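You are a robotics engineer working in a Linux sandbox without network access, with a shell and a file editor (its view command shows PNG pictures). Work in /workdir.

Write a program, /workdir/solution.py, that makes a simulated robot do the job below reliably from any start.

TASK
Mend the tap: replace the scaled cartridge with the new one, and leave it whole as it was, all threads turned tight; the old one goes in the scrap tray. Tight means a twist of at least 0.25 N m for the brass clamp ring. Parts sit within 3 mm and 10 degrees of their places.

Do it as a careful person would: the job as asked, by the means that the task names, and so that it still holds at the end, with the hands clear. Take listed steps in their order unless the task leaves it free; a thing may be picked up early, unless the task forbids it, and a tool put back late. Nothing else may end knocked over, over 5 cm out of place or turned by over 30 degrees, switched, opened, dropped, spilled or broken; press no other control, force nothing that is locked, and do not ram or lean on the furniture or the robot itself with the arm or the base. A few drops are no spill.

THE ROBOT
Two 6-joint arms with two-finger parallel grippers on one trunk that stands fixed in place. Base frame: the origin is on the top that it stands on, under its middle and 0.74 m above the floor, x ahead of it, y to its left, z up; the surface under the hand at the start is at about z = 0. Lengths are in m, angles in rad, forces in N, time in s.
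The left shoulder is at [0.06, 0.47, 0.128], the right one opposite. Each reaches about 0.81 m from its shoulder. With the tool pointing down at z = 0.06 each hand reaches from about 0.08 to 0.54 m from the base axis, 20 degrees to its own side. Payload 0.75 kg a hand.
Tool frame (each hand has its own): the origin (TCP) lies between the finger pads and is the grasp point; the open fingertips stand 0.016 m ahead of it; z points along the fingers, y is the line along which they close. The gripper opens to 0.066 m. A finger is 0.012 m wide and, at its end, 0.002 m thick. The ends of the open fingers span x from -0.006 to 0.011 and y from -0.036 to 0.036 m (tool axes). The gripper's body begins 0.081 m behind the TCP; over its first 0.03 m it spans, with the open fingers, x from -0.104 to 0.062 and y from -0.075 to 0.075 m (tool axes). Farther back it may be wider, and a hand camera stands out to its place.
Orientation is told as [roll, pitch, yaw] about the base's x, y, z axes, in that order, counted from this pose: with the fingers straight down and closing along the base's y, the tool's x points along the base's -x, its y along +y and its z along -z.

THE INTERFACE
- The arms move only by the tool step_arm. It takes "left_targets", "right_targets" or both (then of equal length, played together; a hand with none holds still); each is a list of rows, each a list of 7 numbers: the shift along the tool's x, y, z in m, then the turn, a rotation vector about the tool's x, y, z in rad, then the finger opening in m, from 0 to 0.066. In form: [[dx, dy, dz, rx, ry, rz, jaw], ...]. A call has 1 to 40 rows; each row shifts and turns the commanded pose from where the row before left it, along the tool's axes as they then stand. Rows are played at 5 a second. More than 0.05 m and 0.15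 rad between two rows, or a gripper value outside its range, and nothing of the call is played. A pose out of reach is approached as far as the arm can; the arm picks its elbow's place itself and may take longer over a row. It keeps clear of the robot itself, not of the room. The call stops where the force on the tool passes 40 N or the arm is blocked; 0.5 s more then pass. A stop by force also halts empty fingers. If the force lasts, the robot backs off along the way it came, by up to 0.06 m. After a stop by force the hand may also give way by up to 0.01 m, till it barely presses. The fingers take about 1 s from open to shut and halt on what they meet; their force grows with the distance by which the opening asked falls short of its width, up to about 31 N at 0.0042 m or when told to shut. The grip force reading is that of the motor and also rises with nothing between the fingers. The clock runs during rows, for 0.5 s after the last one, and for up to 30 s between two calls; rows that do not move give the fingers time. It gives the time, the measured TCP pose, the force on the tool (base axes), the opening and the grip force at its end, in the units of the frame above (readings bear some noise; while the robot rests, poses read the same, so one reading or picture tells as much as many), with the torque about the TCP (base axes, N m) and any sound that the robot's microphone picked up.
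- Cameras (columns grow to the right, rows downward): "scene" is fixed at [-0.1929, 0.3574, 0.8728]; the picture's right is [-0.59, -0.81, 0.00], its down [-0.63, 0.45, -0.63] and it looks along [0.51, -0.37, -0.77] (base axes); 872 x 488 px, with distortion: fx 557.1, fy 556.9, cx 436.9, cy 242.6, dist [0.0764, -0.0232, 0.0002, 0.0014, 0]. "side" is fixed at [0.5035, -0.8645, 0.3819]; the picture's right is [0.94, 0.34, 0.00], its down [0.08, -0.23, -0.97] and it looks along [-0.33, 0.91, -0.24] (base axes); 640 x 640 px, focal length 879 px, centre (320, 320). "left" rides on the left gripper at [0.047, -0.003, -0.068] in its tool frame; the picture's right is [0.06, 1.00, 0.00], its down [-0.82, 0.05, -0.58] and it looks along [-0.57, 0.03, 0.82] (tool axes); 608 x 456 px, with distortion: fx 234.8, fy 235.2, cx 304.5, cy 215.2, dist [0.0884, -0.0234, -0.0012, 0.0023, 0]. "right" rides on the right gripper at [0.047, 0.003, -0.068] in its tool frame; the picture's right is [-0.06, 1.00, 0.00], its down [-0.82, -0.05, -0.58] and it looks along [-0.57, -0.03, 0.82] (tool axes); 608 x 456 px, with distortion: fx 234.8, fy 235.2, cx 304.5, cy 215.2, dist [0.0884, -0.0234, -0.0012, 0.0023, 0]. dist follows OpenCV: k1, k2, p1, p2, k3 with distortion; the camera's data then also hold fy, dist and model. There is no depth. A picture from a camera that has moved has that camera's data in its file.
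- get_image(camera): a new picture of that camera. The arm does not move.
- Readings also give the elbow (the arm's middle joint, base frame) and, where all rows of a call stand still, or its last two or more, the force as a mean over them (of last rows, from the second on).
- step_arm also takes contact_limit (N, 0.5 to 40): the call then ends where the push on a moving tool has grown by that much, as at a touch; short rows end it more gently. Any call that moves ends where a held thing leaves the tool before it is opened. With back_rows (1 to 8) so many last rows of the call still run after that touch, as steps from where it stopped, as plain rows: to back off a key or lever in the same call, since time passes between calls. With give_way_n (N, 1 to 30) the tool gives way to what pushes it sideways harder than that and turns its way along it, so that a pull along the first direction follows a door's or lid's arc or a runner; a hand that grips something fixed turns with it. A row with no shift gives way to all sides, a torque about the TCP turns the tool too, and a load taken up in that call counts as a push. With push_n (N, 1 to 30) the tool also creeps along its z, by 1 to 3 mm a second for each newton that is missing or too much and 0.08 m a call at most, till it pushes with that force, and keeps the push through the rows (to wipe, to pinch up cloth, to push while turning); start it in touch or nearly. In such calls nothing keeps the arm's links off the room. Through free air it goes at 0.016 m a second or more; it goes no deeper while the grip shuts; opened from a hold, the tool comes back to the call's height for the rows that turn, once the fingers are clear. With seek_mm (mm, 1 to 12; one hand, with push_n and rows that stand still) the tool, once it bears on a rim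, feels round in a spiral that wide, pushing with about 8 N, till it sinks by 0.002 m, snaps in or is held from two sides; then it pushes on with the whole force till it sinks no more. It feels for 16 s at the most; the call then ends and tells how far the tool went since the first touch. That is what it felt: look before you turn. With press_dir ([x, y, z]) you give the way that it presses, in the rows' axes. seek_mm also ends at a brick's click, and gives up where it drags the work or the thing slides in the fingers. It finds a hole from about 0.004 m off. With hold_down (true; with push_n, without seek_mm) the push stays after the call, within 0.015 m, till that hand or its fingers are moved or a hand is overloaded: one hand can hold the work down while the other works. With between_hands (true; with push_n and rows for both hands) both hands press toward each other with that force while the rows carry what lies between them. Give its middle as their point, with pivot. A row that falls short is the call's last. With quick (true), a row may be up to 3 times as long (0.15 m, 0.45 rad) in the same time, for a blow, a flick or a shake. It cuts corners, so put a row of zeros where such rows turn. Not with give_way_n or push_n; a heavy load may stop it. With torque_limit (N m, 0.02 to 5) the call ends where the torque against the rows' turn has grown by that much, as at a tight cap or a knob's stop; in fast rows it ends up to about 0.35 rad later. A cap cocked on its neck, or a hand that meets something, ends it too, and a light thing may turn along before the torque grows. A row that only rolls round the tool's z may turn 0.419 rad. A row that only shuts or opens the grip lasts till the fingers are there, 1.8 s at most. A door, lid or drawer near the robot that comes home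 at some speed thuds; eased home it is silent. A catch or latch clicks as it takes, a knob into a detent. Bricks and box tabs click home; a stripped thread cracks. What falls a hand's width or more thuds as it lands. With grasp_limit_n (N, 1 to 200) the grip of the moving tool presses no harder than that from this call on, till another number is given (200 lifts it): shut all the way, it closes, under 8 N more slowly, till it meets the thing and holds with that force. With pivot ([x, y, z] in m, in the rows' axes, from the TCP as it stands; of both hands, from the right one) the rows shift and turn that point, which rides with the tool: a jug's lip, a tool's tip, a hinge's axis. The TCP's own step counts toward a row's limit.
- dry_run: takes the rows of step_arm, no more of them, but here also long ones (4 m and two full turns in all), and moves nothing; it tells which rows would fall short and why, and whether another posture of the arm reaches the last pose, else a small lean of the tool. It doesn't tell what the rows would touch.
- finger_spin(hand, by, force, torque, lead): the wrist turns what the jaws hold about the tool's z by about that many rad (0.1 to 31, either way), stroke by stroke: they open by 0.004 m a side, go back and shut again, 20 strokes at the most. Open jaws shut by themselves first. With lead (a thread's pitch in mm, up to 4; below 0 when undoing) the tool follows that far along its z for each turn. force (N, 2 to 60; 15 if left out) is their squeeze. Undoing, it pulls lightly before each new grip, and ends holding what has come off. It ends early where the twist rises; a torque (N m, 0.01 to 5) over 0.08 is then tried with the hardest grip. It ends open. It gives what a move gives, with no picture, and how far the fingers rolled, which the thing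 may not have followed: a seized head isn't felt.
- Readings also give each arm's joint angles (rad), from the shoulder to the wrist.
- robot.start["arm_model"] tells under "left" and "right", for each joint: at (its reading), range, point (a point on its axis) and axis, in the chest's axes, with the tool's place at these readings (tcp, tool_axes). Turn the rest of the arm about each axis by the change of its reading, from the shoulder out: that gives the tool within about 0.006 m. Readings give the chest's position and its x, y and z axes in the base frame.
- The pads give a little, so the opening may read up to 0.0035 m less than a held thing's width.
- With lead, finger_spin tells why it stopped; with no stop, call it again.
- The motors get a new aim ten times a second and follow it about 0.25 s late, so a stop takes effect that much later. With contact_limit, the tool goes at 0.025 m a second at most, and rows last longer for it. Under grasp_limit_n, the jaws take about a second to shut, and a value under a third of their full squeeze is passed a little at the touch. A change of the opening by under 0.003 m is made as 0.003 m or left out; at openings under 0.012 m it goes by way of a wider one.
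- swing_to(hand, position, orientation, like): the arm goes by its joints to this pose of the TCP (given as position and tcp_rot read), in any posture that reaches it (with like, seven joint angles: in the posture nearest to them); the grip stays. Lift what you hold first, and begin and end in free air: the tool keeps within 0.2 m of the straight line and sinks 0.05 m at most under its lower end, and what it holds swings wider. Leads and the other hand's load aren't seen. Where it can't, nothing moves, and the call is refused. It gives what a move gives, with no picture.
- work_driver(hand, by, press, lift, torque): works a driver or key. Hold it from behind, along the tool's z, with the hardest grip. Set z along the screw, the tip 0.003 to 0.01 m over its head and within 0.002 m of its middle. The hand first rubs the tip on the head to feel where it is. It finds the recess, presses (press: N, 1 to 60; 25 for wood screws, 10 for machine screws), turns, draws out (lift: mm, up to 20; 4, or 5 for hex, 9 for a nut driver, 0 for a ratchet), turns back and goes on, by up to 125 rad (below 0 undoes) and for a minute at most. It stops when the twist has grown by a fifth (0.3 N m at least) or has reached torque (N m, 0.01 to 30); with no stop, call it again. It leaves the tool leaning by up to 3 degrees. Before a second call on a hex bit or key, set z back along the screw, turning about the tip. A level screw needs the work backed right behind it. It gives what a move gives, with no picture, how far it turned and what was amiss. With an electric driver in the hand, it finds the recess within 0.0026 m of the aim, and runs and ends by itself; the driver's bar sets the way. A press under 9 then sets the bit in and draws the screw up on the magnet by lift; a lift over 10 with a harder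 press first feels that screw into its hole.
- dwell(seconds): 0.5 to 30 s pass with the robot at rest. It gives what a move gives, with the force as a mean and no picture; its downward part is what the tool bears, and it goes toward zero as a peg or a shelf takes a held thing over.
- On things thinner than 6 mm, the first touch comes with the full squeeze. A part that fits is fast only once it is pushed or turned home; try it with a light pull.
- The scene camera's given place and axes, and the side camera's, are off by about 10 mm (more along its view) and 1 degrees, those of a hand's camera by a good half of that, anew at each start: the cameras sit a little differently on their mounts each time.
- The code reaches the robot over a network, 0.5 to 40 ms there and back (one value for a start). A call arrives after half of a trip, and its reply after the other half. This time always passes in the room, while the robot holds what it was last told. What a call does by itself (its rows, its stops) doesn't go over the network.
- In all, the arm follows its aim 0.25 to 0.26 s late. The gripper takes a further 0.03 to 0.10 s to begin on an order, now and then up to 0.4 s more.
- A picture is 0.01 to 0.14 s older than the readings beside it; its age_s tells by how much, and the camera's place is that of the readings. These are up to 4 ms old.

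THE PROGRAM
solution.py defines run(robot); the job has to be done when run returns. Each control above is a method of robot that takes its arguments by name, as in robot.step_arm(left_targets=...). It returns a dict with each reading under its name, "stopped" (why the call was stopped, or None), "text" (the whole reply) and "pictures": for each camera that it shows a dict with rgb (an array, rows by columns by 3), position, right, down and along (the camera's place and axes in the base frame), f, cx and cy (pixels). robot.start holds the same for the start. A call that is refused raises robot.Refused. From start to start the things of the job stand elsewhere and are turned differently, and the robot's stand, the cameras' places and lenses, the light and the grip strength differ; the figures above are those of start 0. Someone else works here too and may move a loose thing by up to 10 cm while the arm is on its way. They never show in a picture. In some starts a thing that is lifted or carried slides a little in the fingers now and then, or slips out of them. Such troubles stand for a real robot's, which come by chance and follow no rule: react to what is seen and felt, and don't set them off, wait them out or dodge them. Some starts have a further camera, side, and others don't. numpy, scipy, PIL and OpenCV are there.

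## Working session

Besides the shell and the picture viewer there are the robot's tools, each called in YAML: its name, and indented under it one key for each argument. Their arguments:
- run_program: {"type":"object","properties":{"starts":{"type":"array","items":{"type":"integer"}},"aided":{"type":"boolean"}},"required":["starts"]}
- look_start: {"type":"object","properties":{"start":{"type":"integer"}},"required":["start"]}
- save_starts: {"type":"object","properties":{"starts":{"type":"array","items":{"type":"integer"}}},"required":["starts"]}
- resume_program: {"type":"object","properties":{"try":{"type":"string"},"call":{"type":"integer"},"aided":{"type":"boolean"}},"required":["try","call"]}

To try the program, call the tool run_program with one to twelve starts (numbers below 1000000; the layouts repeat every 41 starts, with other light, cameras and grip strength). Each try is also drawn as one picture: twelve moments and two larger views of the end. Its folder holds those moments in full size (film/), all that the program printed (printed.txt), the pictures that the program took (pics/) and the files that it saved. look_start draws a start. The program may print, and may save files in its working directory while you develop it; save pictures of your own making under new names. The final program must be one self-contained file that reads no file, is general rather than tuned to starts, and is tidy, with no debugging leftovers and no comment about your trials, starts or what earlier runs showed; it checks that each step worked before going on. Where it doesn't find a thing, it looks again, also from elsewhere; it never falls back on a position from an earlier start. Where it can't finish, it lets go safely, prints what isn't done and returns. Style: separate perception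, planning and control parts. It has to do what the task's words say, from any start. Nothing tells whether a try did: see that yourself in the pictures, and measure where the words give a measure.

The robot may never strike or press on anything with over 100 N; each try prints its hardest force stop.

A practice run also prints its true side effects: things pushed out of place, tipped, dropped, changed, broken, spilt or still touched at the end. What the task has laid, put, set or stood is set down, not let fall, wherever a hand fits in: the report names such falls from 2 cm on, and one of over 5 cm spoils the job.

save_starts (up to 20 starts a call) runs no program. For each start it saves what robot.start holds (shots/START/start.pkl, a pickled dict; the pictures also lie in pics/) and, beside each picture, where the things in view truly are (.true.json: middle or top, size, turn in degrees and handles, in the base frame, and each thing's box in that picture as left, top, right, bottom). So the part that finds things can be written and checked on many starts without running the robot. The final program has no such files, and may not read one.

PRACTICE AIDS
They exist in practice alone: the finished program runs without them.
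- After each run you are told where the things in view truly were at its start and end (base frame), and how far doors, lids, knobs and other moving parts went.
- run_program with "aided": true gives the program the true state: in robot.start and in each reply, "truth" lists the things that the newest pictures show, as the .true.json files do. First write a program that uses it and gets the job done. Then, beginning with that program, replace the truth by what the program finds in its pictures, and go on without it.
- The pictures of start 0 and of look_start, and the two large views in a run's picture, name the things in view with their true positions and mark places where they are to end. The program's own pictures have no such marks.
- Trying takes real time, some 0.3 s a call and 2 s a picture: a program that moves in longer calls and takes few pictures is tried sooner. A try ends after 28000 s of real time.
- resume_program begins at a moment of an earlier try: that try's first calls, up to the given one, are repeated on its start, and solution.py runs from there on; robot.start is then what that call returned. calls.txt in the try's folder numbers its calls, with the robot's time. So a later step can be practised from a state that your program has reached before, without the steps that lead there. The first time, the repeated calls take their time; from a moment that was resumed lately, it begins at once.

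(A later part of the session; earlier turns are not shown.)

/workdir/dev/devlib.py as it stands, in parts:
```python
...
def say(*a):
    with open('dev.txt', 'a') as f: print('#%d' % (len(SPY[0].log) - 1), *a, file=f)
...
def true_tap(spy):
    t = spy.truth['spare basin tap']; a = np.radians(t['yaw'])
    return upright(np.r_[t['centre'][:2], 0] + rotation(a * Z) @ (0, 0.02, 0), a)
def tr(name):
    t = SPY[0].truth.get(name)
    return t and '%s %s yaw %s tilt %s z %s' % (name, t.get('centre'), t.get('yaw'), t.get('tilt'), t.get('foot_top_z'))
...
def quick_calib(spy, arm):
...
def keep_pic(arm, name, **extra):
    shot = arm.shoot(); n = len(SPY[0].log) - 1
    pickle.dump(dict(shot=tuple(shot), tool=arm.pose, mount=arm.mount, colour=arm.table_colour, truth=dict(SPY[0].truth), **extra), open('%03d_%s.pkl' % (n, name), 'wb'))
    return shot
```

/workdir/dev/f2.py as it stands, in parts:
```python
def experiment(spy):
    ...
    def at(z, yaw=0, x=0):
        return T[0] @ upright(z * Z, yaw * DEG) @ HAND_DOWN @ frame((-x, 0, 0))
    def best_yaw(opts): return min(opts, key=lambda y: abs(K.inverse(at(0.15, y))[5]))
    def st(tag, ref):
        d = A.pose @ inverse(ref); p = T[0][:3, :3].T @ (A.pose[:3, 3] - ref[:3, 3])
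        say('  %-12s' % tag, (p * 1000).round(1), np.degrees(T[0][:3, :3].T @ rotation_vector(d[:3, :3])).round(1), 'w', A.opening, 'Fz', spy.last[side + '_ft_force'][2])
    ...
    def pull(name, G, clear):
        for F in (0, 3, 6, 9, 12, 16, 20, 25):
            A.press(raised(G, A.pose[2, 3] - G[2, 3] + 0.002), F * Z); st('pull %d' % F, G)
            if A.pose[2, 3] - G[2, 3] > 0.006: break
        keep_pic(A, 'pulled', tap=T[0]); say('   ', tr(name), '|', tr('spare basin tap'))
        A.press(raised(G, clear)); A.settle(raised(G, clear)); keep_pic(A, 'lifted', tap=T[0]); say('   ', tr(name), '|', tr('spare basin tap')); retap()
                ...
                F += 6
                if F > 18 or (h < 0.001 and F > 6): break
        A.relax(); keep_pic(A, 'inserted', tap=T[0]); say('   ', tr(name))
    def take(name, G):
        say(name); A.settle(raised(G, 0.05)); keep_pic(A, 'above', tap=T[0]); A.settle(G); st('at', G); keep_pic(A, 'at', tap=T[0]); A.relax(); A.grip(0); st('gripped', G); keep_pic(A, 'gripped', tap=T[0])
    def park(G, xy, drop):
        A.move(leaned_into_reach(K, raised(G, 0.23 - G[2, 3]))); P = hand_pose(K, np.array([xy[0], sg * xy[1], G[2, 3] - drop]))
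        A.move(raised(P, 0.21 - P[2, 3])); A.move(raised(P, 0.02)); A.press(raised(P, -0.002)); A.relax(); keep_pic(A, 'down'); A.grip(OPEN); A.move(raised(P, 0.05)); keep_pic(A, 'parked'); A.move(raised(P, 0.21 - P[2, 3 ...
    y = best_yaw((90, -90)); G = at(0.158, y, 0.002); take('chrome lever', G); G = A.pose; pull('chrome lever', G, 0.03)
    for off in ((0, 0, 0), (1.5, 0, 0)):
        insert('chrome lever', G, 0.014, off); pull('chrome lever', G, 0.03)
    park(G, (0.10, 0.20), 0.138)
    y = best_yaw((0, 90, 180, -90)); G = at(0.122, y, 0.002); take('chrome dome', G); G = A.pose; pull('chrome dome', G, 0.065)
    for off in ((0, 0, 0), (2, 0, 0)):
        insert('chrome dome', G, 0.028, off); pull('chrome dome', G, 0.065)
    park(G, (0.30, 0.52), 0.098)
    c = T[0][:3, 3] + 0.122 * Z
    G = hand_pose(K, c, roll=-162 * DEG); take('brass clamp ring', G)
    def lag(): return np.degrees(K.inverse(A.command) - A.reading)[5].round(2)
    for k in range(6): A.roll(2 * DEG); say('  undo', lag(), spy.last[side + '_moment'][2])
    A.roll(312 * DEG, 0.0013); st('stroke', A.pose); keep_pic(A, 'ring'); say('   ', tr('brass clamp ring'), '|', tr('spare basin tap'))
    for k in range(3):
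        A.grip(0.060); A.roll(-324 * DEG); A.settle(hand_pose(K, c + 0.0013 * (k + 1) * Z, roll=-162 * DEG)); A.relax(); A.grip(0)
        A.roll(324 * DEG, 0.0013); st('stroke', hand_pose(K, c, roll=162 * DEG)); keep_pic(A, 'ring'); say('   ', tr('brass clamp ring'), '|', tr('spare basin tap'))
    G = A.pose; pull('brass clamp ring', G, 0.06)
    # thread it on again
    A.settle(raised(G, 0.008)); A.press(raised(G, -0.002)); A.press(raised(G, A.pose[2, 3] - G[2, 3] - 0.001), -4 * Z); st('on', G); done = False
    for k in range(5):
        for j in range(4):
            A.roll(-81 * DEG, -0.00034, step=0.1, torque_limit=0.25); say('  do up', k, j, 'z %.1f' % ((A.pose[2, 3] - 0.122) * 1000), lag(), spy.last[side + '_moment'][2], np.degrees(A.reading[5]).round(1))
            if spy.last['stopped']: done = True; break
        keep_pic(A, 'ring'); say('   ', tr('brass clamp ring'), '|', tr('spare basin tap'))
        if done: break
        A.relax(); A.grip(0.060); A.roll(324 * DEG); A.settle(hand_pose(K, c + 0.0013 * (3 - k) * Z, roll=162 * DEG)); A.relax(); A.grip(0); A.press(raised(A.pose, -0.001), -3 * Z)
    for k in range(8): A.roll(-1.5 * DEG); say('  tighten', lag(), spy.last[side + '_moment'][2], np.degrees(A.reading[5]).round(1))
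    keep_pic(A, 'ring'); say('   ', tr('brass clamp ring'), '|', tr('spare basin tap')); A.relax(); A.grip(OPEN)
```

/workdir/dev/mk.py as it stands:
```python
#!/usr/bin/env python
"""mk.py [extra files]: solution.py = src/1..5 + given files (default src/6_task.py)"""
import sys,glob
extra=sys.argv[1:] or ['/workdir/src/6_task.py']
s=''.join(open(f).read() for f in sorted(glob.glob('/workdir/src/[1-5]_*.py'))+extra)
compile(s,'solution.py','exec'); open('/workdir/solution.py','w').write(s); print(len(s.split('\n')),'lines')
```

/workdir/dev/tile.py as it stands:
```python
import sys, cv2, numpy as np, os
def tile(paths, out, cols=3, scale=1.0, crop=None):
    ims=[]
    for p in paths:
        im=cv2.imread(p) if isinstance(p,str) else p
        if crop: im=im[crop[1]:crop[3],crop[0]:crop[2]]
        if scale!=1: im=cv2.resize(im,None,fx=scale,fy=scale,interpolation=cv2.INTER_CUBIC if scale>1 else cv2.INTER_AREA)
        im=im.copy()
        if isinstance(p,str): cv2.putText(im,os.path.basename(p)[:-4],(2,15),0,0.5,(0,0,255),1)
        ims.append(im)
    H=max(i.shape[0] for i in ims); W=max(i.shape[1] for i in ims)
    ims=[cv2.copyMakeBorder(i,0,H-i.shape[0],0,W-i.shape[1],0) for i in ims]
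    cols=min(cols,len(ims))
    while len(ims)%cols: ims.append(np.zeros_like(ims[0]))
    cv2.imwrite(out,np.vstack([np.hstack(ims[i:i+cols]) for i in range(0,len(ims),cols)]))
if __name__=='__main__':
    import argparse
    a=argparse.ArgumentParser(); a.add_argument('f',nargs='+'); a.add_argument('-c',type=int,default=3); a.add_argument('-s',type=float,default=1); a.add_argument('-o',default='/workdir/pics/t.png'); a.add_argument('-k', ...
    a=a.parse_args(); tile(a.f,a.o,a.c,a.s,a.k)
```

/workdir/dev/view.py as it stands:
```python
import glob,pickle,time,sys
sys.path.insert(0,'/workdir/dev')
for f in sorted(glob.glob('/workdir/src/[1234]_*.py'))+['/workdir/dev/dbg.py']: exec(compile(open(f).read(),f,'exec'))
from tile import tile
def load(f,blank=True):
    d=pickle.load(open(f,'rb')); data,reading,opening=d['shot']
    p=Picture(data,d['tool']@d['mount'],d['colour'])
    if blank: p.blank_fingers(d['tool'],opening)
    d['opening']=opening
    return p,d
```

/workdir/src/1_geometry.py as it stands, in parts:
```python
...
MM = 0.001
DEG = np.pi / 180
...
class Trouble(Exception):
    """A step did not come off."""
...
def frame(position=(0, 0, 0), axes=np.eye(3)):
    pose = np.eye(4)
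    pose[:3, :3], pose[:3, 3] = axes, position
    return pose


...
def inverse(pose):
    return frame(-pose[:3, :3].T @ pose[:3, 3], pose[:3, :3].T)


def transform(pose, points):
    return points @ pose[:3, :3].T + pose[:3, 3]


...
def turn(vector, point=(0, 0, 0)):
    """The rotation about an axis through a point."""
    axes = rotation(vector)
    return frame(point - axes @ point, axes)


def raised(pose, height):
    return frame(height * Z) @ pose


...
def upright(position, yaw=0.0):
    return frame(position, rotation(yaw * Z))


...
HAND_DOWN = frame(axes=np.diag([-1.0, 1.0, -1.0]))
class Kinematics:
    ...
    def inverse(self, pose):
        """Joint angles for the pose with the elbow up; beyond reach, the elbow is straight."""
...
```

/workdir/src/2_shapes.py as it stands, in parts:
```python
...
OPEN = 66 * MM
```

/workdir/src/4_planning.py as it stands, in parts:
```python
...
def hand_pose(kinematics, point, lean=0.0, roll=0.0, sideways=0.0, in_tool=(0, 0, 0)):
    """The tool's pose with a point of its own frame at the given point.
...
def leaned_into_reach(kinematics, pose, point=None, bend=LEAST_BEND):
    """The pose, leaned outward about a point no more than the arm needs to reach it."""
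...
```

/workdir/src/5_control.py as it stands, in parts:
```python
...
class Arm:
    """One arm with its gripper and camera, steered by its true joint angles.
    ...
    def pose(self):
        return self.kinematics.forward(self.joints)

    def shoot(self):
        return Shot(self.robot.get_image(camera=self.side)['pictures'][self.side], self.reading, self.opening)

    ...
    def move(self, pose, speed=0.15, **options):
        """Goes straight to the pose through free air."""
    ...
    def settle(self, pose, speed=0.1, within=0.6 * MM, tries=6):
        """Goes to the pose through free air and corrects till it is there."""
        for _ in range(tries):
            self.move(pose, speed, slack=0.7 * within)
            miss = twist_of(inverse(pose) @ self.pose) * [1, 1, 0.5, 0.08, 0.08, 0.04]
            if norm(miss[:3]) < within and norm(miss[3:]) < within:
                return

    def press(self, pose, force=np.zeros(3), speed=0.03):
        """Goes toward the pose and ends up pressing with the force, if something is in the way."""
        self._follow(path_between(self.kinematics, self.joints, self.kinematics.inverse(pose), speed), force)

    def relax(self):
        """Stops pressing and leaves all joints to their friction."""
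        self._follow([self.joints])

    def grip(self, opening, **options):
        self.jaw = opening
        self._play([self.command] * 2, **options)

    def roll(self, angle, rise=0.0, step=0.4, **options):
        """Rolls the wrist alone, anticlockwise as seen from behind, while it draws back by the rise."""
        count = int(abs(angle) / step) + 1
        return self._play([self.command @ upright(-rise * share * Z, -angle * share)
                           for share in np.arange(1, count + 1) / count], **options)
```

View /workdir/pics/t.png

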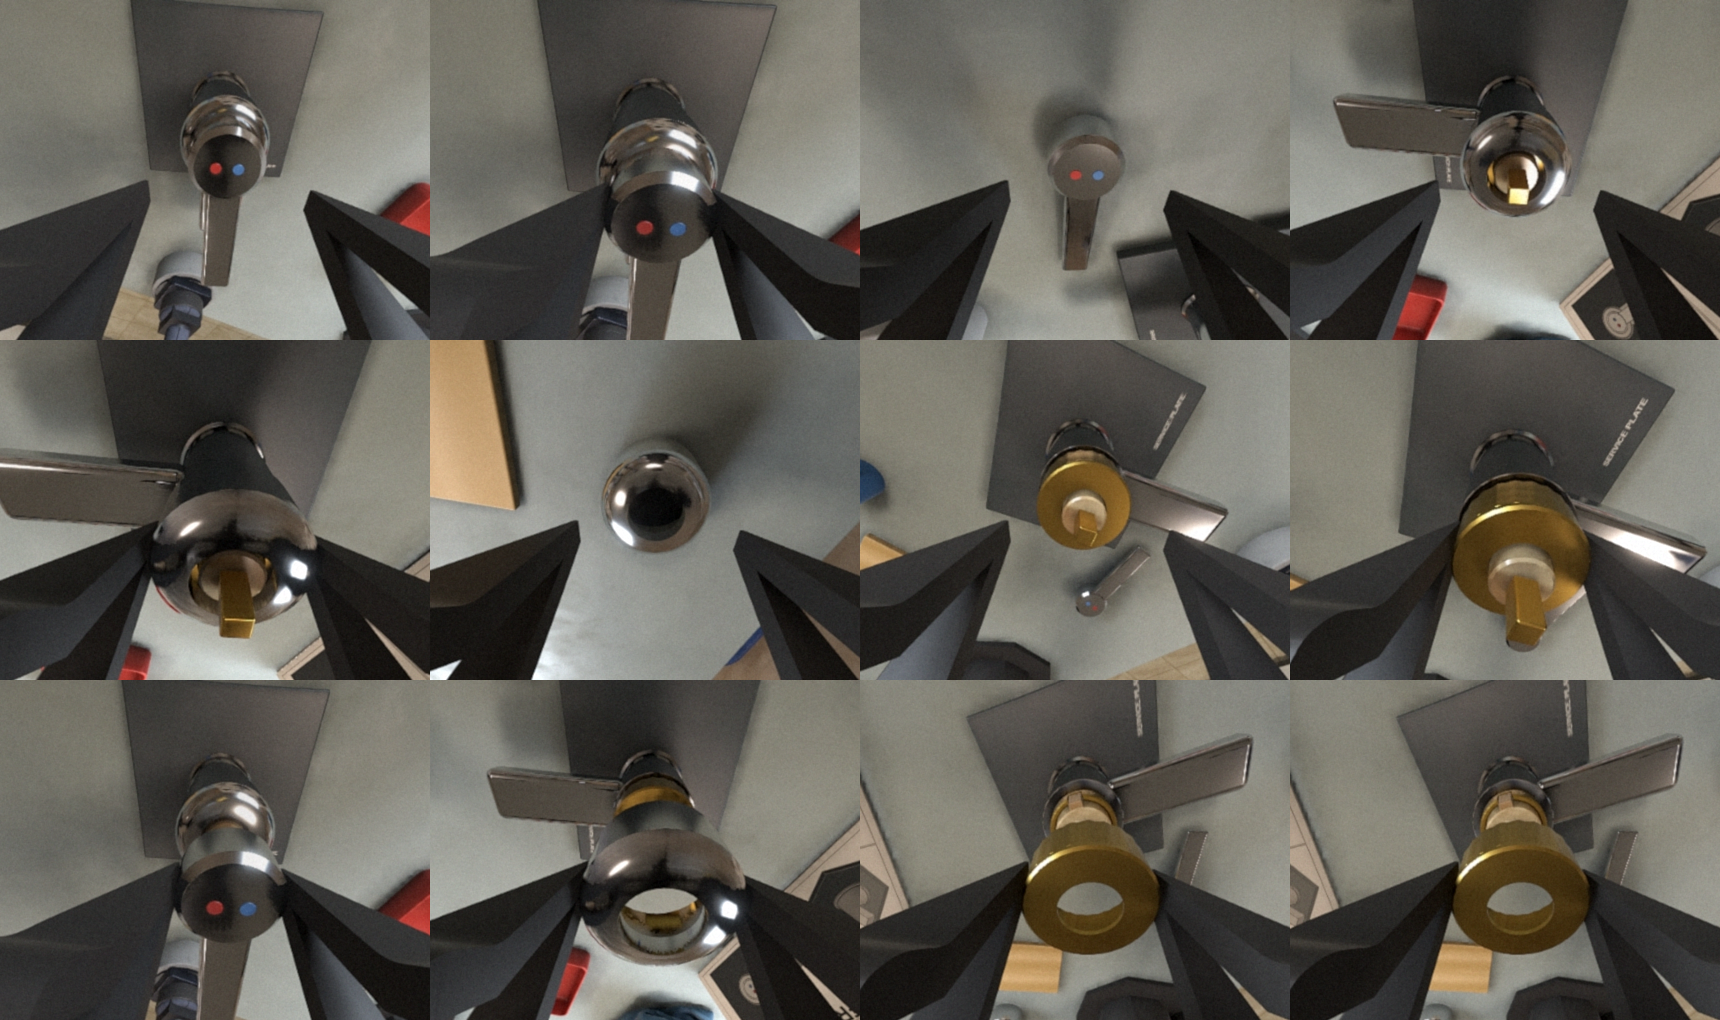

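```bash
cd /workdir; python - <<'E'
import pickle
for s in (0,9,36,14):
    L=pickle.load(open(f'/workdir/runs/015_start{s}/log.pkl','rb'))
    print(s,[(i,k,r[k]) for i,(n,a,r) in enumerate(L) if isinstance(r,dict) for k in r if 'sound' in k or 'heard' in k][:12], {l[:60] for n,a,r in L for l in r.get('text','').split('\n') if not l.startswith(('left','right','chest','time','stopped'))})
s=open('/workdir/dev/f2.py').read()
a=s.index("    y = best_yaw((90, -90)); G = at(0.158")
s=s[:a]+'''    y = best_yaw((90, -90)); G = at(0.158, y, 0.002); take('chrome lever', G); G = A.pose; pull('chrome lever', G, 0.03)
    park(G, (0.10, 0.20), 0.138)
    y = best_yaw((0, 90, 180, -90)); G = at(0.122, y, 0.002); take('chrome dome', G); G = A.pose; pull('chrome dome', G, 0.065)
    park(G, (0.30, 0.52), 0.098)
    c = T[0][:3, 3] + 0.122 * Z
    G = hand_pose(K, c, roll=-162 * DEG); take('brass clamp ring', G)
    A.roll(324 * DEG, 0.0013)
    for k in range(3):
        A.grip(0.060); A.roll(-324 * DEG); A.settle(hand_pose(K, c + 0.0013 * (k + 1) * Z, roll=-162 * DEG)); A.relax(); A.grip(0)
        A.roll(324 * DEG, 0.0013)
    G = A.pose; pull('brass clamp ring', G, 0.06); park(G, (0.22, 0.55), 0.105)
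    y = best_yaw((0, 180)); G = at(0.129, y, 0.002); A.move(leaned_into_reach(K, raised(G, 0.09))); take('scaled cartridge', G); G = A.pose; pull('scaled cartridge', G, 0.04)
    def insert2(off, tilt):
        G2 = frame(T[0][:3, :3] @ np.multiply(off, MM)) @ turn(T[0][:3, :3] @ np.multiply(tilt, DEG), G[:3, 3] - 0.045 * Z) @ G
        A.settle(raised(G2, 0.029)); st('over %s%s' % (off, tilt), G)
        F = 0
        for k in range(20):
            h = A.pose[2, 3] - G[2, 3]
            A.press(raised(G2, max(h - 0.003, -0.002)), -F * Z); st('in F%d' % F, G)
            if h - (A.pose[2, 3] - G[2, 3]) < 0.0008:
                F += 4
                if F > (8 if h > 0.003 else 24) or (h < 0.0005 and F > 4): break
        A.relax(); keep_pic(A, 'inserted', tap=T[0]); say('   ', tr('scaled cartridge'))
        return h < 0.003
    for off, tilt in (((0, 0, 0), (0, 0, 0)), ((0, 1, 0), (0, 0, 0)), ((0, 0, 0), (1.5, 0, 0)), ((0, 0, 0), (0, 0, 5)), ((0, 0, 0), (0, 1.5, 0)), ((1, 0, 0), (0, 0, 0)), ((0, -2, 0), (0, 0, 0)), ((0, 0, 0), (0, 0, -10)), ((-2, 0, 0), (0, 0, 0))):
        if insert2(off, tilt):
            A.grip(0.05); A.settle(at(0.129, y, 0.002)); A.relax(); A.grip(0); G = A.pose
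        pull('scaled cartridge', G, 0.04)
    A.move(raised(G, 0.07)); keep_pic(A, 'neck', tap=T[0])
    for yy in (60, 120): A.move(at(0.2, y + yy * (1 if K.inverse(at(0.2, y + 120))[5]**2 < K.inverse(at(0.2, y - 120))[5]**2 else -1))); keep_pic(A, 'neck', tap=T[0])
'''
open('/workdir/dev/f3.py','w').write(s)
E
cat > dev/brief.py <<'E'
import sys,re
for d in sys.argv[1:]:
  out='== '+d
  for l in open(f'/workdir/runs/{d}/dev.txt'):
    m=re.match(r'#\d+\s+(pull \d+|in F\d+|in|on|over.*\)|gripped|stroke)[^\[]*\[\s*(\S+)\s+(\S+)\s+(\S+?)\s*\].* w (\S+)',l)
    if m:
        k=m.group(1)
        if k.startswith('over'): out+='\n   '+k.replace(' ','')+f' {m.group(2)},{m.group(3)}:'
        elif k in('gripped','stroke'): out+=f' {k} {m.group(2)},{m.group(3)} w{m.group(5)}'
        else: out+=f' {k.replace("pull ","P").replace("in ","")}={float(m.group(4)):.0f}' if abs(float(m.group(4)))>3 else f' {k.replace("pull ","P").replace("in ","")}={m.group(4)}'
    elif re.match(r'#\d+ (chrome|brass|TAP|scaled|STOP|Trace)',l): out+='\n'+l.strip()[:150]
    elif 'tilt' in l:
        t=re.findall(r'tilt (\d+)',l)
        if any(x not in '01' for x in t): out+=f' [tilt {",".join(t)}]'
        if 'spare' in l and 'z [0.0, 0.11]' not in l: out+=' TAPUP'+l[-16:-1]
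  print(out)
E
python dev/mk.py dev/dbg.py dev/devlib.py dev/f3.py
```

```text
0 [(34, 'heard', 'pop'), (111, 'heard', 'pop'), (137, 'heard', 'snap'), (142, 'heard', 'pop'), (158, 'heard', 'snap'), (162, 'heard', 'pop')] {'taken', 'heard: snap', 'heard: pop'}
9 [(31, 'heard', 'pop'), (50, 'heard', 'snap'), (56, 'heard', 'pop'), (115, 'heard', 'pop'), (129, 'heard', 'snap'), (136, 'heard', 'pop')] {'taken', 'heard: snap', 'heard: pop'}
36 [(32, 'heard', 'pop'), (54, 'heard', 'snap'), (60, 'heard', 'pop'), (112, 'heard', 'pop'), (134, 'heard', 'snap'), (139, 'heard', 'pop'), (160, 'heard', 'snap'), (166, 'heard', 'pop')] {'taken', 'heard: snap', 'heard: pop'}
14 [(33, 'heard', 'pop'), (53, 'heard', 'snap'), (60, 'heard', 'pop'), (108, 'heard', 'pop')] {'taken', 'heard: snap', 'heard: pop'}
940 lines
```

run_program:
  starts: [25,40,16]
  aided: true

```text
start 25: the program ran to its end; ended at 478 s after 455 calls; force stops 0; side effects: tp worn is still touched; picture: runs/016_start25/film.png
truly, at the start (base frame, m): spare basin tap middle [0.254, 0.092, 0.055], turned -83.0 degrees; new cartridge middle [0.183, 0.33, 0.042], turned -176.0 degrees; chrome dome middle [0.274, 0.095, 0.117], turned -83.0 degrees; chrome lever middle [0.235, 0.09, 0.15], turned -83.0 degrees; scrap top [0.183, -0.279, 0.004], turned -60.0 degrees; cartridge board middle [0.223, 0.298, 0.004], turned -73.0 degrees; blue shorts middle [0.489, -0.349, 0.033], its own corners (two of the hem, then the upper outer ends) [[0.443, -0.339, 0.001], [0.452, -0.469, 0.001], [0.557, -0.467, 0.006], [0.582, -0.319, 0.002]], the middle of its top edge [0.509, -0.425, 0.001], 18% lying open; tap leaflet middle [0.511, 0.113, 0.133], turned -93.0 degrees; scrap tray middle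 [0.183, -0.279, 0.018], turned -60.0 degrees
truly, at the end (base frame, m): spare basin tap middle [0.255, 0.093, 0.055], turned -83.0 degrees; new cartridge middle [0.183, 0.33, 0.042], turned -176.0 degrees; chrome dome middle [0.299, 0.521, 0.019], turned 11.0 degrees; chrome lever middle [0.097, 0.243, 0.009], turned -172.0 degrees; scaled cartridge middle [0.273, 0.093, 0.191], turned 39.0 degrees; scrap top [0.183, -0.279, 0.004], turned -60.0 degrees; tap leaflet middle [0.511, 0.113, 0.133], turned -93.0 degrees; cartridge board middle [0.223, 0.298, 0.004], turned -73.0 degrees; scrap tray middle [0.183, -0.279, 0.018], turned -60.0 degrees; blue shorts middle [0.489, -0.349, 0.033], its own corners (two of the hem, then the upper outer ends) [[0.443, -0.339, 0.001], [0.452, -0.469, 0.001], [0.557, -0.467, 0.006], [0.582, -0.319, 0.002]], the middle of its top edge [0.509, -0.425, 0.001], 18% lying open

start 40: the program ran to its end; ended at 240 s after 177 calls; force stops 0; side effects: tp worn is still touched; picture: runs/016_start40/film.png
truly, at the start (base frame, m): spare basin tap middle [0.26, -0.049, 0.055], turned -82.0 degrees; new cartridge middle [0.341, 0.27, 0.042], turned 25.0 degrees; chrome dome middle [0.28, -0.046, 0.117], turned -82.0 degrees; chrome lever middle [0.241, -0.052, 0.15], turned -82.0 degrees; scrap top [0.337, -0.261, 0.004], turned -85.0 degrees; scrap tray middle [0.337, -0.261, 0.018], turned -85.0 degrees; tap leaflet middle [0.546, 0.012, 0.133], turned -90.0 degrees; cartridge board middle [0.292, 0.294, 0.004], turned -90.0 degrees; blue shorts middle [0.539, -0.399, 0.033], its own corners (two of the hem, then the upper outer ends) [[0.493, -0.389, 0.001], [0.502, -0.519, 0.001], [0.607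, -0.517, 0.006], [0.632, -0.369, 0.002]], the middle of its top edge [0.559, -0.475, 0.001], 18% lying open
truly, at the end (base frame, m): spare basin tap middle [0.26, -0.049, 0.055], turned -83.0 degrees; new cartridge middle [0.341, 0.27, 0.042], turned 25.0 degrees; brass clamp ring middle [0.28, -0.047, 0.117], turned 135.0 degrees; chrome dome middle [0.294, -0.515, 0.019], turned 167.0 degrees; chrome lever middle [0.089, -0.239, 0.009], turned -6.0 degrees; scaled cartridge middle [0.28, -0.048, 0.118], turned -82.0 degrees; scrap top [0.337, -0.261, 0.004], turned -85.0 degrees; scrap tray middle [0.337, -0.261, 0.018], turned -85.0 degrees; tap leaflet middle [0.546, 0.012, 0.133], turned -90.0 degrees; cartridge board middle [0.292, 0.294, 0.004], turned -90.0 degrees; iron middle [0.14, 0.77, 0.215], turned 70.0 degrees
truly, parts that move: iron heat dial turns from 0 (shut) to 270 (open) degrees: 0 at the start, 0 to 0 on the way, 0 at the end
                    ~~~~^^^^^^^^^^^^^^^^^^^^^^^^^^^^^
  File "solution.py", line 892, in pull
    A.press(raised(G, clear)); A.settle(raised(G, clear)); keep_pic(A, 'lifted', tap=T[0]); say('   ', tr(name), '|', tr('spare basin tap')); retap()
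                               ~~~~~~~~^^^^^^^^^^^^^^^^^^
  File "solution.py", line 762, in settle
    self.move(pose, speed, slack=0.7 * within)
    ~~~~~~~~~^^^^^^^^^^^^^^^^^^^^^^^^^^^^^^^^^
  File "solution.py", line 753, in move
    raise Trouble(f'the {self.side} arm was stopped on its way')
<run_path>.Trouble: the right arm was stopped on its way

start 16: the program ran to its end; ended at 82 s after 60 calls; force stops 1, the hardest at 48 N; side effects: none; picture: runs/016_start16/film.png
truly, at the start (base frame, m): spare basin tap middle [0.244, 0.068, 0.055], turned -107.0 degrees; new cartridge middle [0.133, 0.253, 0.034], turned -165.0 degrees; chrome dome middle [0.263, 0.062, 0.117], turned -107.0 degrees; chrome lever middle [0.225, 0.074, 0.15], turned -107.0 degrees; scrap top [0.211, -0.281, 0.004], turned -112.0 degrees; cartridge board middle [0.279, 0.288, 0.004], turned -96.0 degrees; tap leaflet middle [0.51, 0.016, 0.133], turned -84.0 degrees; scrap tray middle [0.211, -0.281, 0.018], turned -112.0 degrees; blue shorts middle [0.489, -0.349, 0.033], its own corners (two of the hem, then the upper outer ends) [[0.443, -0.339, 0.001], [0.452, -0.469, 0.001], [0.557, -0.467, 0.006], [0.582, -0.319, 0.002]], the middle of its top edge [0.509, -0.425, 0.001], 18% lying open
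truly, at the end (base frame, m): spare basin tap middle [0.244, 0.068, 0.055], turned -107.0 degrees; new cartridge middle [0.133, 0.253, 0.034], turned -165.0 degrees; brass clamp ring middle [0.263, 0.062, 0.113], turned -107.0 degrees; chrome dome middle [0.263, 0.062, 0.117], turned -107.0 degrees; chrome lever middle [0.137, 0.102, 0.062], turned -110.0 degrees; scaled cartridge middle [0.263, 0.061, 0.118], turned -107.0 degrees; scrap top [0.211, -0.281, 0.004], turned -112.0 degrees; tap leaflet middle [0.51, 0.016, 0.133], turned -84.0 degrees; cartridge board middle [0.279, 0.288, 0.004], turned -96.0 degrees; scrap tray middle [0.211, -0.281, 0.018], turned -112.0 degrees; blue shorts middle [0.489, -0.349, 0.033], its own corners (two of the hem, then the upper outer ends) [[0.443, -0.339, 0.001], [0.452, -0.469, 0.001], [0.557, -0.467, 0.006], [0.582, -0.319, 0.002]], the middle of its top edge [0.509, -0.425, 0.001], 18% lying open
e 906, in take
    say(name); A.settle(raised(G, 0.05)); keep_pic(A, 'above', tap=T[0]); A.settle(G); st('at', G); keep_pic(A, 'at', tap=T[0]); A.relax(); A.grip(0); st('gripped', G); keep_pic(A, 'gripped', tap=T[0])
                                                                          ~~~~~~~~^^^
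  File "solution.py", line 762, in settle
    self.move(pose, speed, slack=0.7 * within)
    ~~~~~~~~~^^^^^^^^^^^^^^^^^^^^^^^^^^^^^^^^^
  File "solution.py", line 753, in move
    raise Trouble(f'the {self.side} arm was stopped on its way')
<run_path>.Trouble: the left arm was stopped on its way
```

```bash
cd /workdir; python dev/brief.py 016_start25 016_start40 016_start16
```

```text
== 016_start25
#18 chrome lever gripped -0.1,0.1 w0.0411 P0=0.1 P3=5 P6=7
#51 chrome dome gripped -0.1,1.1 w0.0564 P0=4 P3=8
#83 brass clamp ring gripped -0.3,1. w0.049 P0=2.8 P3=8
#141 scaled cartridge gripped 0.2,0.8 w0.0337 P0=0.8 P3=1.1 P6=4 P9=6 P12=7
   over(0,0,0)(0,0,0) -0.3,-0.1: F0=27 F0=25 F0=24 F0=21 F0=21 F4=20 F4=19 F4=18 F8=15 F8=12 F8=9 F8=6 F8=3 F8=0.5 F8=-0.1 P0=0.2 P3=1.7 P6=4 P9=6 P12=9
   over(0,1,0)(0,0,0) 0.4,0.7: F0=26 F0=24 F0=24 F4=22 F4=21 F4=19 F4=19 F8=16 F8=13 F8=10 F8=6 F8=3 F8=0.3 F8=0. P0=0.6 P3=2.1 P6=4 P9=5 P12=7
   over(0,0,0)(1.5,0,0) 0.5,-1.7: F0=27 F0=24 F0=23 F0=23 F4=22 F4=21 F4=21 F8=19 F8=17 F8=14 F8=11 F8=9 F8=6 F8=4 F8=2.1 F8=0.4 F8=0.4 [tilt 3] P0=0.6 P3=1. P6=2.2 P9=4 P12=8 [tilt 2,0] [tilt 2,0]
   over(0,0,0)(0,0,5) -0.,-0.1: F0=26 F0=24 F0=22 F0=21 F4=20 F4=18 F4=18 F8=16 F8=13 F8=10 F8=7 F8=5 F8=4 F8=4 [tilt 2] P0=4 P3=4 P6=4 P9=7 [tilt 2,0] [tilt 2,0]
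   over(0,0,0)(0,1.5,0) 1.6,0.: F0=25 F0=24 F0=22 F0=20 F0=19 F0=19 F4=18 F4=17 F4=16 F8=12 F8=10 F8=6 F8=2.5 F8=0.7 F8=-0.4 F8=-0.4 [tilt 2] P0=0.7 P3=1.6 P6=4 P9=7 [tilt 2,0] [tilt 2,0]
   over(1,0,0)(0,0,0) 1.,-0.3: F0=26 F0=24 F0=22 F0=22 F0=21 F0=20 F4=20 F8=16 F8=13 F8=11 F8=8 F8=2.8 F8=-0.2 F8=-0.5 P0=1.3 P3=3. P6=6 P9=6 [tilt 2,0] [tilt 2,0]
   over(0,-2,0)(0,0,0) 0.5,-1.9: F0=25 F0=23 F0=22 F0=22 F4=20 F4=19 F4=18 F4=17 F8=12 F8=9 F8=5 F8=2.7 F8=0.1 F8=-0. [tilt 2] P0=2.1 P3=5 P6=5 P9=7 [tilt 2,0]
   over(0,0,0)(0,0,-10) -0.,-0.1: F0=26 F0=23 F0=23 F4=22 F4=20 F4=20 F8=16 F8=12 F8=10 F8=7 F8=7 [tilt 2] P0=9 [tilt 2,0] [tilt 2,0]
   over(-2,0,0)(0,0,0) -2.6,-0.1: F0=26 F0=24 F0=23 F0=22 F0=22 F4=20 F4=18 F4=18 F8=15 F8=12 F8=9 F8=6 F8=3. F8=0.6 F8=-0.2 F12=-0.3 [tilt 2] P0=1.5 P3=4 P6=5 P9=6 [tilt 2,0]
== 016_start40
#18 chrome lever gripped -0.2,-0.6 w0.0409 P0=0. P3=2.8 P6=5 P9=17
#53 chrome dome gripped -0.8,0.1 w0.0563 P0=4 P3=10
#91 brass clamp ring gripped 0.5,-0.2 w0.0486 P0=2.6 P3=5 P6=16
#138 STOP step_arm stopped in row 6 (right hand): the held thing left the tool; the commanded pose is now the measured one []
#154 scaled cartridge gripped 0.8,0.2 w0.0497 P0=1. P3=2.9 P6=11
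#173 STOP step_arm stopped in row 6 (right hand): the held thing left the tool; the commanded pose is now the measured one []
#176 STOP step_arm stopped in row 2 (right hand): the held thing left the tool; the commanded pose is now the measured one []
#177 Traceback (most recent call last):
== 016_start16
#18 chrome lever gripped 0.1,-0.7 w0.041 P0=0.1 P3=5 P6=10
#34 STOP step_arm stopped in row 5 (left hand): the held thing left the tool; the commanded pose is now the measured one [] [tilt 39,0]
#51 chrome dome
#59 STOP step_arm stopped in row 4 (left hand): the force on the tool passed its limit at 48 N (the readings are from after the stop); the commanded p
#60 Traceback (most recent call last):
```

```bash
cd /workdir; cat > dev/calls.py <<'E'
import pickle,sys
d,side=sys.argv[1],sys.argv[2]
L=pickle.load(open(f'/workdir/runs/{d}/log.pkl','rb'))
for rg in sys.argv[3:]:
  a0,b0=map(int,rg.split('-'))
  for i in range(a0,min(b0+1,len(L))):
    n,a,r=L[i]
    if isinstance(r,str): print(i,n,r[:100]); continue
    if n in('get_image','dry_run'):
        print(i,n,[(t['name'][:12],t.get('centre'),t.get('tilt'),t.get('yaw')) for t in r.get('truth',[]) if t['name'].split()[-1] in ('ring','lever','dome','cartridge')][:int(__import__('os').environ.get('NT',4))]); continue
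    print(i,n[:4],len(a.get(side+'_targets',[])),'t',r['time'],r[side+'_position'],'w',r[side+'_width'],'g',r[side+'_finger_force'],'F',r[side+'_ft_force'],'Mz',r[side+'_moment'][2],r.get('heard',''),(r.get('stopped') or '')[:70])
E
python dev/calls.py 016_start40 right 131-140 165-177 | cut -c1-230; python dev/calls.py 016_start16 left 27-36 | cut -c1-230;  python dev/calls.py 015_start9 left 331-339| cut -c1-130; python - <<'E'
import pickle
L=pickle.load(open(f'/workdir/runs/016_start25/log.pkl','rb'))
print([(i,r['heard']) for i,(n,a,r) in enumerate(L) if isinstance(r,dict) and 'heard' in r])
E
```

```text
131 step 2 t 180.2 [0.2801, -0.0484, 0.1265] w 0.0605 g 0.0 F [-3.3, -3.8, -3.7] Mz -0.03  
132 step 2 t 181.8 [0.28, -0.0484, 0.1266] w 0.0502 g 32.2 F [-1.5, -0.9, -0.7] Mz -0.03  
133 step 15 t 185.4 [0.2804, -0.0491, 0.1285] w 0.0502 g 33.0 F [3.9, 5.3, 0.6] Mz 0.04  
134 step 2 t 186.3 [0.28, -0.0501, 0.1311] w 0.0502 g 33.0 F [2.1, 1.6, -8.7] Mz 0.06  
135 step 2 t 187.2 [0.2797, -0.0499, 0.1331] w 0.0502 g 33.1 F [-6.1, -10.5, -5.7] Mz -0.02  
136 step 2 t 188.2 [0.2802, -0.0491, 0.1442] w 0.0502 g 32.4 F [1.7, 4.8, -5.7] Mz 0.0  
137 get_image [('new cartridg', [0.341, 0.27, 0.042], 0, 25.0), ('brass clamp ', [0.28, -0.047, 0.135], 1, 133.0), ('chrome dome', [0.294, -0.515, 0.019], 0, 167.0), ('chrome lever', [0.089, -0.239, 0.009], 10, -6.0)]
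138 step 9 t 189.9 [0.2812, -0.0499, 0.1683] w 0.0 g 25.4 F [8.6, 13.1, 9.4] Mz -0.02  stopped in row 6 (right hand): the held thing left the tool; the comma
139 swin 0 t 190.7 [0.2812, -0.0499, 0.1683] w 0.0 g 25.3 F [-1.4, -1.7, 7.1] Mz 0.01  
140 step 3 t 191.8 [0.2798, -0.0491, 0.1873] w 0.0 g 24.5 F [-8.4, -15.5, -7.7] Mz 0.0  
165 get_image [('new cartridg', [0.341, 0.27, 0.042], 0, 25.0), ('brass clamp ', [0.28, -0.047, 0.117], 0, 134.0), ('chrome dome', [0.294, -0.515, 0.019], 0, 167.0), ('chrome lever', [0.089, -0.239, 0.009], 10, -6.0)]
166 step 2 t 229.6 [0.2796, -0.0472, 0.1279] w 0.066 g 0.1 F [6.9, 12.7, 3.4] Mz 0.0  
167 step 2 t 231.0 [0.2797, -0.048, 0.1276] w 0.0497 g 33.0 F [3.5, 7.1, 1.6] Mz 0.02  
168 get_image [('new cartridg', [0.341, 0.27, 0.042], 0, 25.0), ('brass clamp ', [0.28, -0.047, 0.117], 0, 134.0), ('chrome dome', [0.294, -0.515, 0.019], 0, 167.0), ('chrome lever', [0.089, -0.239, 0.009], 10, -6.0)]
169 step 2 t 231.9 [0.2798, -0.0484, 0.1286] w 0.0497 g 32.6 F [0.4, 1.6, -7.0] Mz -0.04  
170 step 2 t 232.9 [0.2799, -0.0481, 0.1305] w 0.0497 g 32.8 F [-2.7, -2.4, -6.8] Mz -0.03  
171 step 2 t 233.8 [0.2802, -0.0479, 0.1385] w 0.0497 g 33.3 F [0.1, 1.3, -6.9] Mz 0.0  
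172 get_image [('new cartridg', [0.341, 0.27, 0.042], 0, 25.0), ('brass clamp ', [0.28, -0.046, 0.128], 1, 134.0), ('chrome dome', [0.294, -0.515, 0.019], 0, 167.0), ('chrome lever', [0.089, -0.239, 0.009], 10, -6.0)]
173 step 6 t 236.2 [0.2794, -0.0494, 0.1668] w 0.0079 g 33.5 F [2.2, 4.2, 3.2] Mz 0.0  stopped in row 6 (right hand): the held thing left the tool; the comma
174 swin 0 t 236.9 [0.2794, -0.0494, 0.1668] w 0.0079 g 33.3 F [0.0, -1.3, 7.9] Mz -0.01  
175 step 2 t 237.8 [0.2794, -0.0493, 0.1668] w 0.0079 g 33.4 F [-6.8, -12.3, 0.3] Mz -0.03  
176 step 2 t 239.5 [0.2801, -0.0463, 0.1702] w 0.0 g 25.6 F [1.0, 2.9, 1.7] Mz -0.02  stopped in row 2 (right hand): the held thing left the tool; the comma
177 swin 0 t 240.3 [0.2802, -0.0467, 0.1684] w 0.0 g 25.9 F [-0.6, -0.2, 6.7] Mz -0.02  
27 step 2 t 47.1 [0.2632, 0.0607, 0.158] w 0.0659 g 0.1 F [3.3, -5.4, 2.5] Mz -0.05  
28 step 2 t 48.5 [0.2628, 0.0609, 0.158] w 0.041 g 32.8 F [4.5, -8.9, 3.4] Mz 0.02  
29 get_image [('new cartridg', [0.133, 0.253, 0.034], 0, -165.0), ('chrome dome', [0.263, 0.062, 0.117], 0, -107.0), ('chrome lever', [0.225, 0.074, 0.15], 0, -107.0)]
30 step 2 t 49.5 [0.2628, 0.0609, 0.1581] w 0.041 g 32.7 F [0.0, 1.4, -16.4] Mz 0.03  
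31 step 2 t 50.4 [0.2631, 0.0607, 0.1627] w 0.0408 g 32.5 F [-0.5, 1.6, -10.1] Mz 0.04 pop 
32 step 2 t 51.3 [0.263, 0.0606, 0.1678] w 0.0408 g 32.7 F [-5.7, 13.8, -8.0] Mz 0.0  
33 get_image [('new cartridg', [0.133, 0.253, 0.034], 0, -165.0), ('chrome dome', [0.263, 0.062, 0.117], 0, -107.0), ('chrome lever', [0.226, 0.074, 0.16], 0, -107.0)]
34 step 5 t 54.0 [0.2692, 0.0597, 0.1931] w 0.0 g 22.2 F [3.4, -8.3, 3.8] Mz 0.0  stopped in row 5 (left hand): the held thing left the tool; the comman
35 swin 0 t 54.7 [0.2692, 0.0597, 0.193] w 0.0 g 22.7 F [0.1, 0.4, 5.9] Mz -0.01  
36 step 2 t 55.7 [0.269, 0.0597, 0.1927] w 0.0 g 21.8 F [12.2, -15.1, 14.8] Mz -0.03  
331 step 2 t 401.2 [0.2573, 0.0932, 0.1193] w 0.0486 g 33.2 F [4.6, -7.6, 15.8] Mz -0.06  
332 step 1 t 402.0 [0.2573, 0.0932, 0.1193] w 0.0486 g 32.6 F [0.8, -0.4, 13.1] Mz 0.39  
333 step 1 t 402.7 [0.2573, 0.0932, 0.1192] w 0.0486 g 33.6 F [2.7, -3.7, 14.5] Mz 0.6  
334 step 1 t 403.4 [0.2574, 0.0931, 0.1191] w 0.0486 g 32.7 F [0.9, -4.1, 14.4] Mz 0.67  
335 step 1 t 404.2 [0.2574, 0.0933, 0.119] w 0.0486 g 33.3 F [-4.4, 7.3, 4.7] Mz 0.75  
336 step 1 t 404.9 [0.2575, 0.0931, 0.1189] w 0.0486 g 33.4 F [1.1, -3.4, 13.1] Mz 0.85  
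337 step 1 t 405.6 [0.2574, 0.0932, 0.119] w 0.0486 g 32.9 F [-0.8, 3.0, 6.5] Mz 1.02  
338 step 1 t 406.4 [0.2574, 0.0933, 0.1188] w 0.049 g 33.5 F [-0.3, -2.0, 8.7] Mz 1.01  
339 step 1 t 407.1 [0.2574, 0.0933, 0.1187] w 0.049 g 33.0 F [-4.2, 5.9, 5.5] Mz 0.93  
[(31, 'pop'), (66, 'pop')]
```

```bash
cd /workdir; python - <<'E'
exec(open('/workdir/dev/view.py').read())
fs=[f for f in sorted(glob.glob('/workdir/runs/016_start40/*_*.pkl')) if int(f.split('/')[-1][:3])>95][:6]+sorted(glob.glob('/workdir/runs/016_start16/*_*.pkl'))[1:7]
print([f.split('/')[-1] for f in fs])
tile([np.ascontiguousarray(load(f)[1]['shot'][0]['rgb'][40:340,130:480,::-1]) for f in fs],'/workdir/pics/t.png',4)
E
```

```text
['098_above.pkl', '101_at.pkl', '104_gripped.pkl', '137_pulled.pkl', '142_lifted.pkl', '149_down.pkl', '026_at.pkl', '029_gripped.pkl', '033_pulled.pkl', '041_lifted.pkl', '047_down.pkl', '050_parked.pkl']
```

View /workdir/pics/t.png

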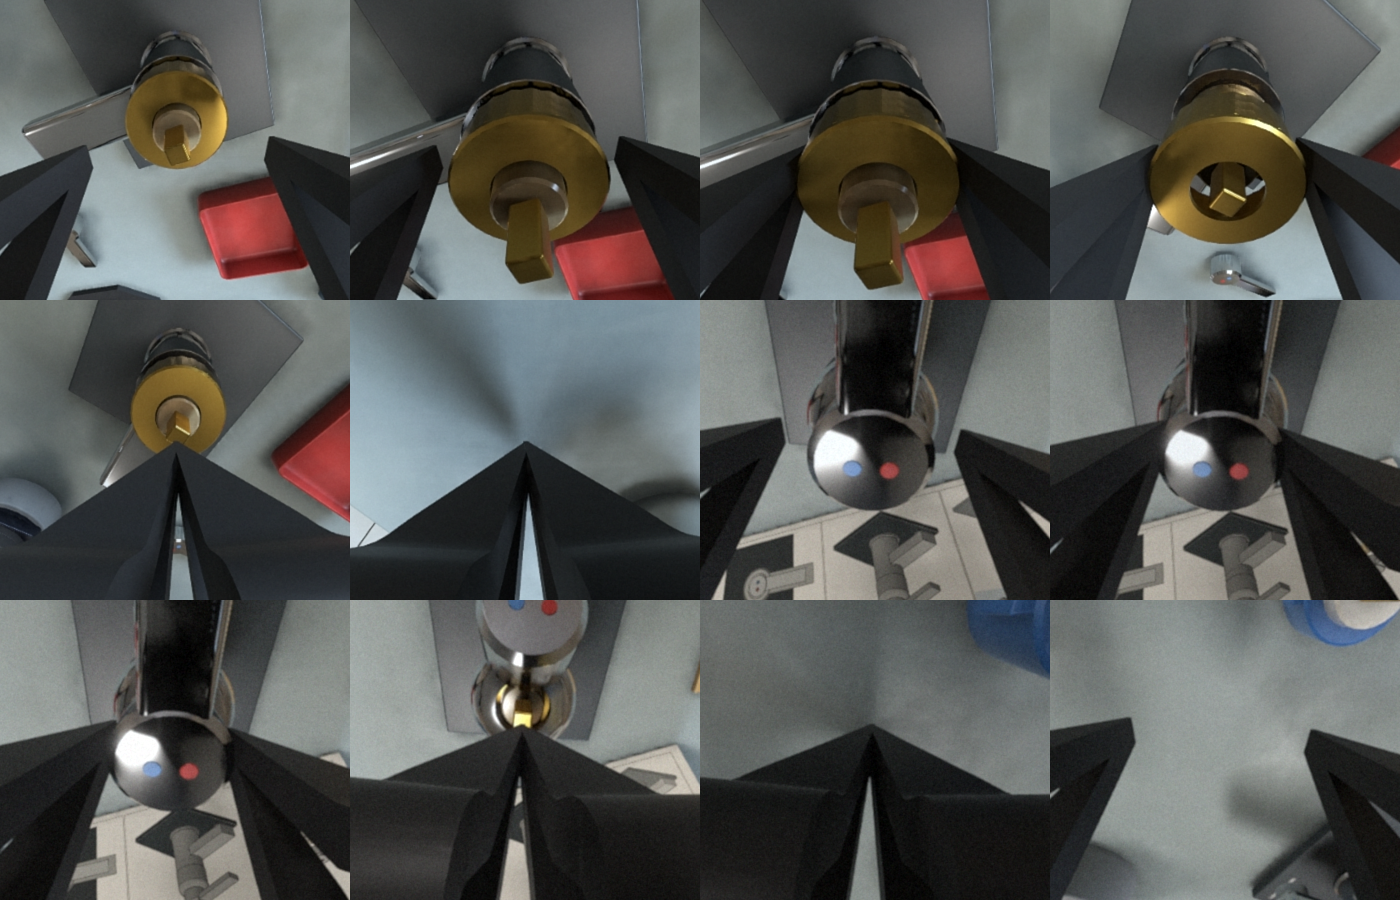

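```bash
cd /workdir; python - <<'E'
import pickle
L=pickle.load(open(f'/workdir/runs/016_start16/log.pkl','rb'))
for i in list(range(31,38))+[41,47,59]:
    n,a,r=L[i]; print(i,n,r.get('time'),[(t['centre'],t['tilt'],t['yaw'],t['foot_top_z']) for t in r.get('truth',[]) if t['name']=='chrome lever'])
print([t for t in L[41][2]['truth'] if t['name']=='chrome lever'])
E
cat > dev/f4.py <<'E'

def experiment(spy):
    A, B = Arm(spy, 'left'), Arm(spy, 'right'); K = A.kinematics; side = 'left'
    B.move(hand_pose(B.kinematics, np.array([0.27, -0.45, 0.32])))
    tap = quick_calib(spy, A); fix = tap @ inverse(true_tap(spy))
    def at(z, yaw=0, x=0):
        return tap @ upright(z * Z, yaw * DEG) @ HAND_DOWN @ frame((-x, 0, 0))
    def best_yaw(opts): return min(opts, key=lambda y: abs(K.inverse(at(0.15, y))[5]))
    def rel(name):
        t = spy.truth[name]; return transform(inverse(A.pose), transform(fix, np.array(t['centre']))), t['tilt']
    def carry(name, G, P, high):
        A.settle(raised(G, 0.04), tries=1); A.shoot(); A.settle(G, tries=2); A.relax(); A.grip(0); A.shoot(); r0, t0 = rel(name); out = []
        if A.opening < 0.02: say(name, 'missed'); return False
        try:
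            for k, W in enumerate([raised(G, 0.02), raised(G, 0.06), leaned_into_reach(K, raised(G, high - G[2, 3])), leaned_into_reach(K, raised(P, high - P[2, 3])), raised(P, 0.02)]):
                t = spy.last['time']; p0 = A.pose[:3, 3]
                if k == 0: A.press(W)
                else: A.move(W, 0.04 if k < 2 else 0.15)
                r, tl = rel(name); out.append('%s/%d' % (((r - r0) * 1000).round(0).astype(int), tl))
                if A.opening < 0.02: raise Trouble()
        except Trouble:
            pz = A.pose[:3, 3]; A.grip(OPEN); A.move(leaned_into_reach(K, raised(A.pose, 0.24 - A.pose[2, 3]))); keep_pic(A, 'slip'); spy.get_image(camera='scene')
            say(name, 'SLIP phase', k, 'from grip', ((pz - G[:3, 3]) * 1000).round(0), out, tr(name)); return False
        A.press(raised(P, -0.001)); A.relax(); A.grip(OPEN); A.move(raised(P, 0.04)); say(name, *out); return True
    def cycles(name, G, spots, z, high):
        for k, xy in enumerate(spots):
            P = hand_pose(K, np.array([*xy, z])); P = turn(0.3 * Z, P[:3, 3]) @ P
            ok = carry(name, G, P, high if k == 0 else 0.12); G = P
            if not ok: break
        A.move(leaned_into_reach(K, raised(A.pose, 0.24 - A.pose[2, 3]))); return ok or k > 0
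    if cycles('chrome lever', at(0.158, best_yaw((90, -90)), 0.002), [(0.25, 0.62), (0.27, 0.52), (0.22, 0.64)], 0.020, 0.22):
        cycles('chrome dome', at(0.122, best_yaw((0, 90, 180, -90)), 0.002), [(0.30, 0.50), (0.22, 0.53), (0.30, 0.50)], 0.024, 0.22)
    spy.get_image(camera='scene'); t = spy.truth['new cartridge']
    if t['tilt'] == 0:
        c = transform(fix, np.array(t['centre'])) + 0.011 * Z; G = hand_pose(K, c); A.move(raised(G, 0.2))
        cycles('new cartridge', G, [(0.12, 0.24), (0.13, 0.30), (0.12, 0.24)], 0.045, 0.15)
E
python dev/mk.py dev/dbg.py dev/devlib.py dev/f4.py
```

```text
31 step_arm 50.4 [([0.225, 0.074, 0.155], 0, -107.0, [0.142, 0.167])]
32 step_arm 51.3 [([0.226, 0.074, 0.16], 0, -107.0, [0.148, 0.172])]
33 get_image None [([0.226, 0.074, 0.16], 0, -107.0, [0.148, 0.172])]
34 step_arm 54.0 [([0.232, 0.075, 0.126], 55, -113.0, [0.07, 0.183])]
35 swing_to 54.7 [([0.232, 0.075, 0.126], 55, -112.0, [0.07, 0.183])]
36 step_arm 55.7 [([0.232, 0.075, 0.126], 55, -112.0, [0.07, 0.183])]
37 step_arm 56.6 [([0.219, 0.081, 0.124], 51, -115.0, [0.069, 0.178])]
41 get_image None [([0.201, 0.085, 0.115], 39, -110.0, [0.067, 0.162])]
47 get_image None [([0.201, 0.085, 0.115], 39, -110.0, [0.067, 0.162])]
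59 step_arm 81.6 [([0.186, 0.09, 0.102], 38, -110.0, [0.054, 0.15])]
[{'name': 'chrome lever', 'centre': [0.201, 0.085, 0.115], 'size': [0.042, 0.121, 0.024], 'yaw': -110.0, 'tilt': 39, 'foot_top_z': [0.067, 0.162]}]
906 lines
```

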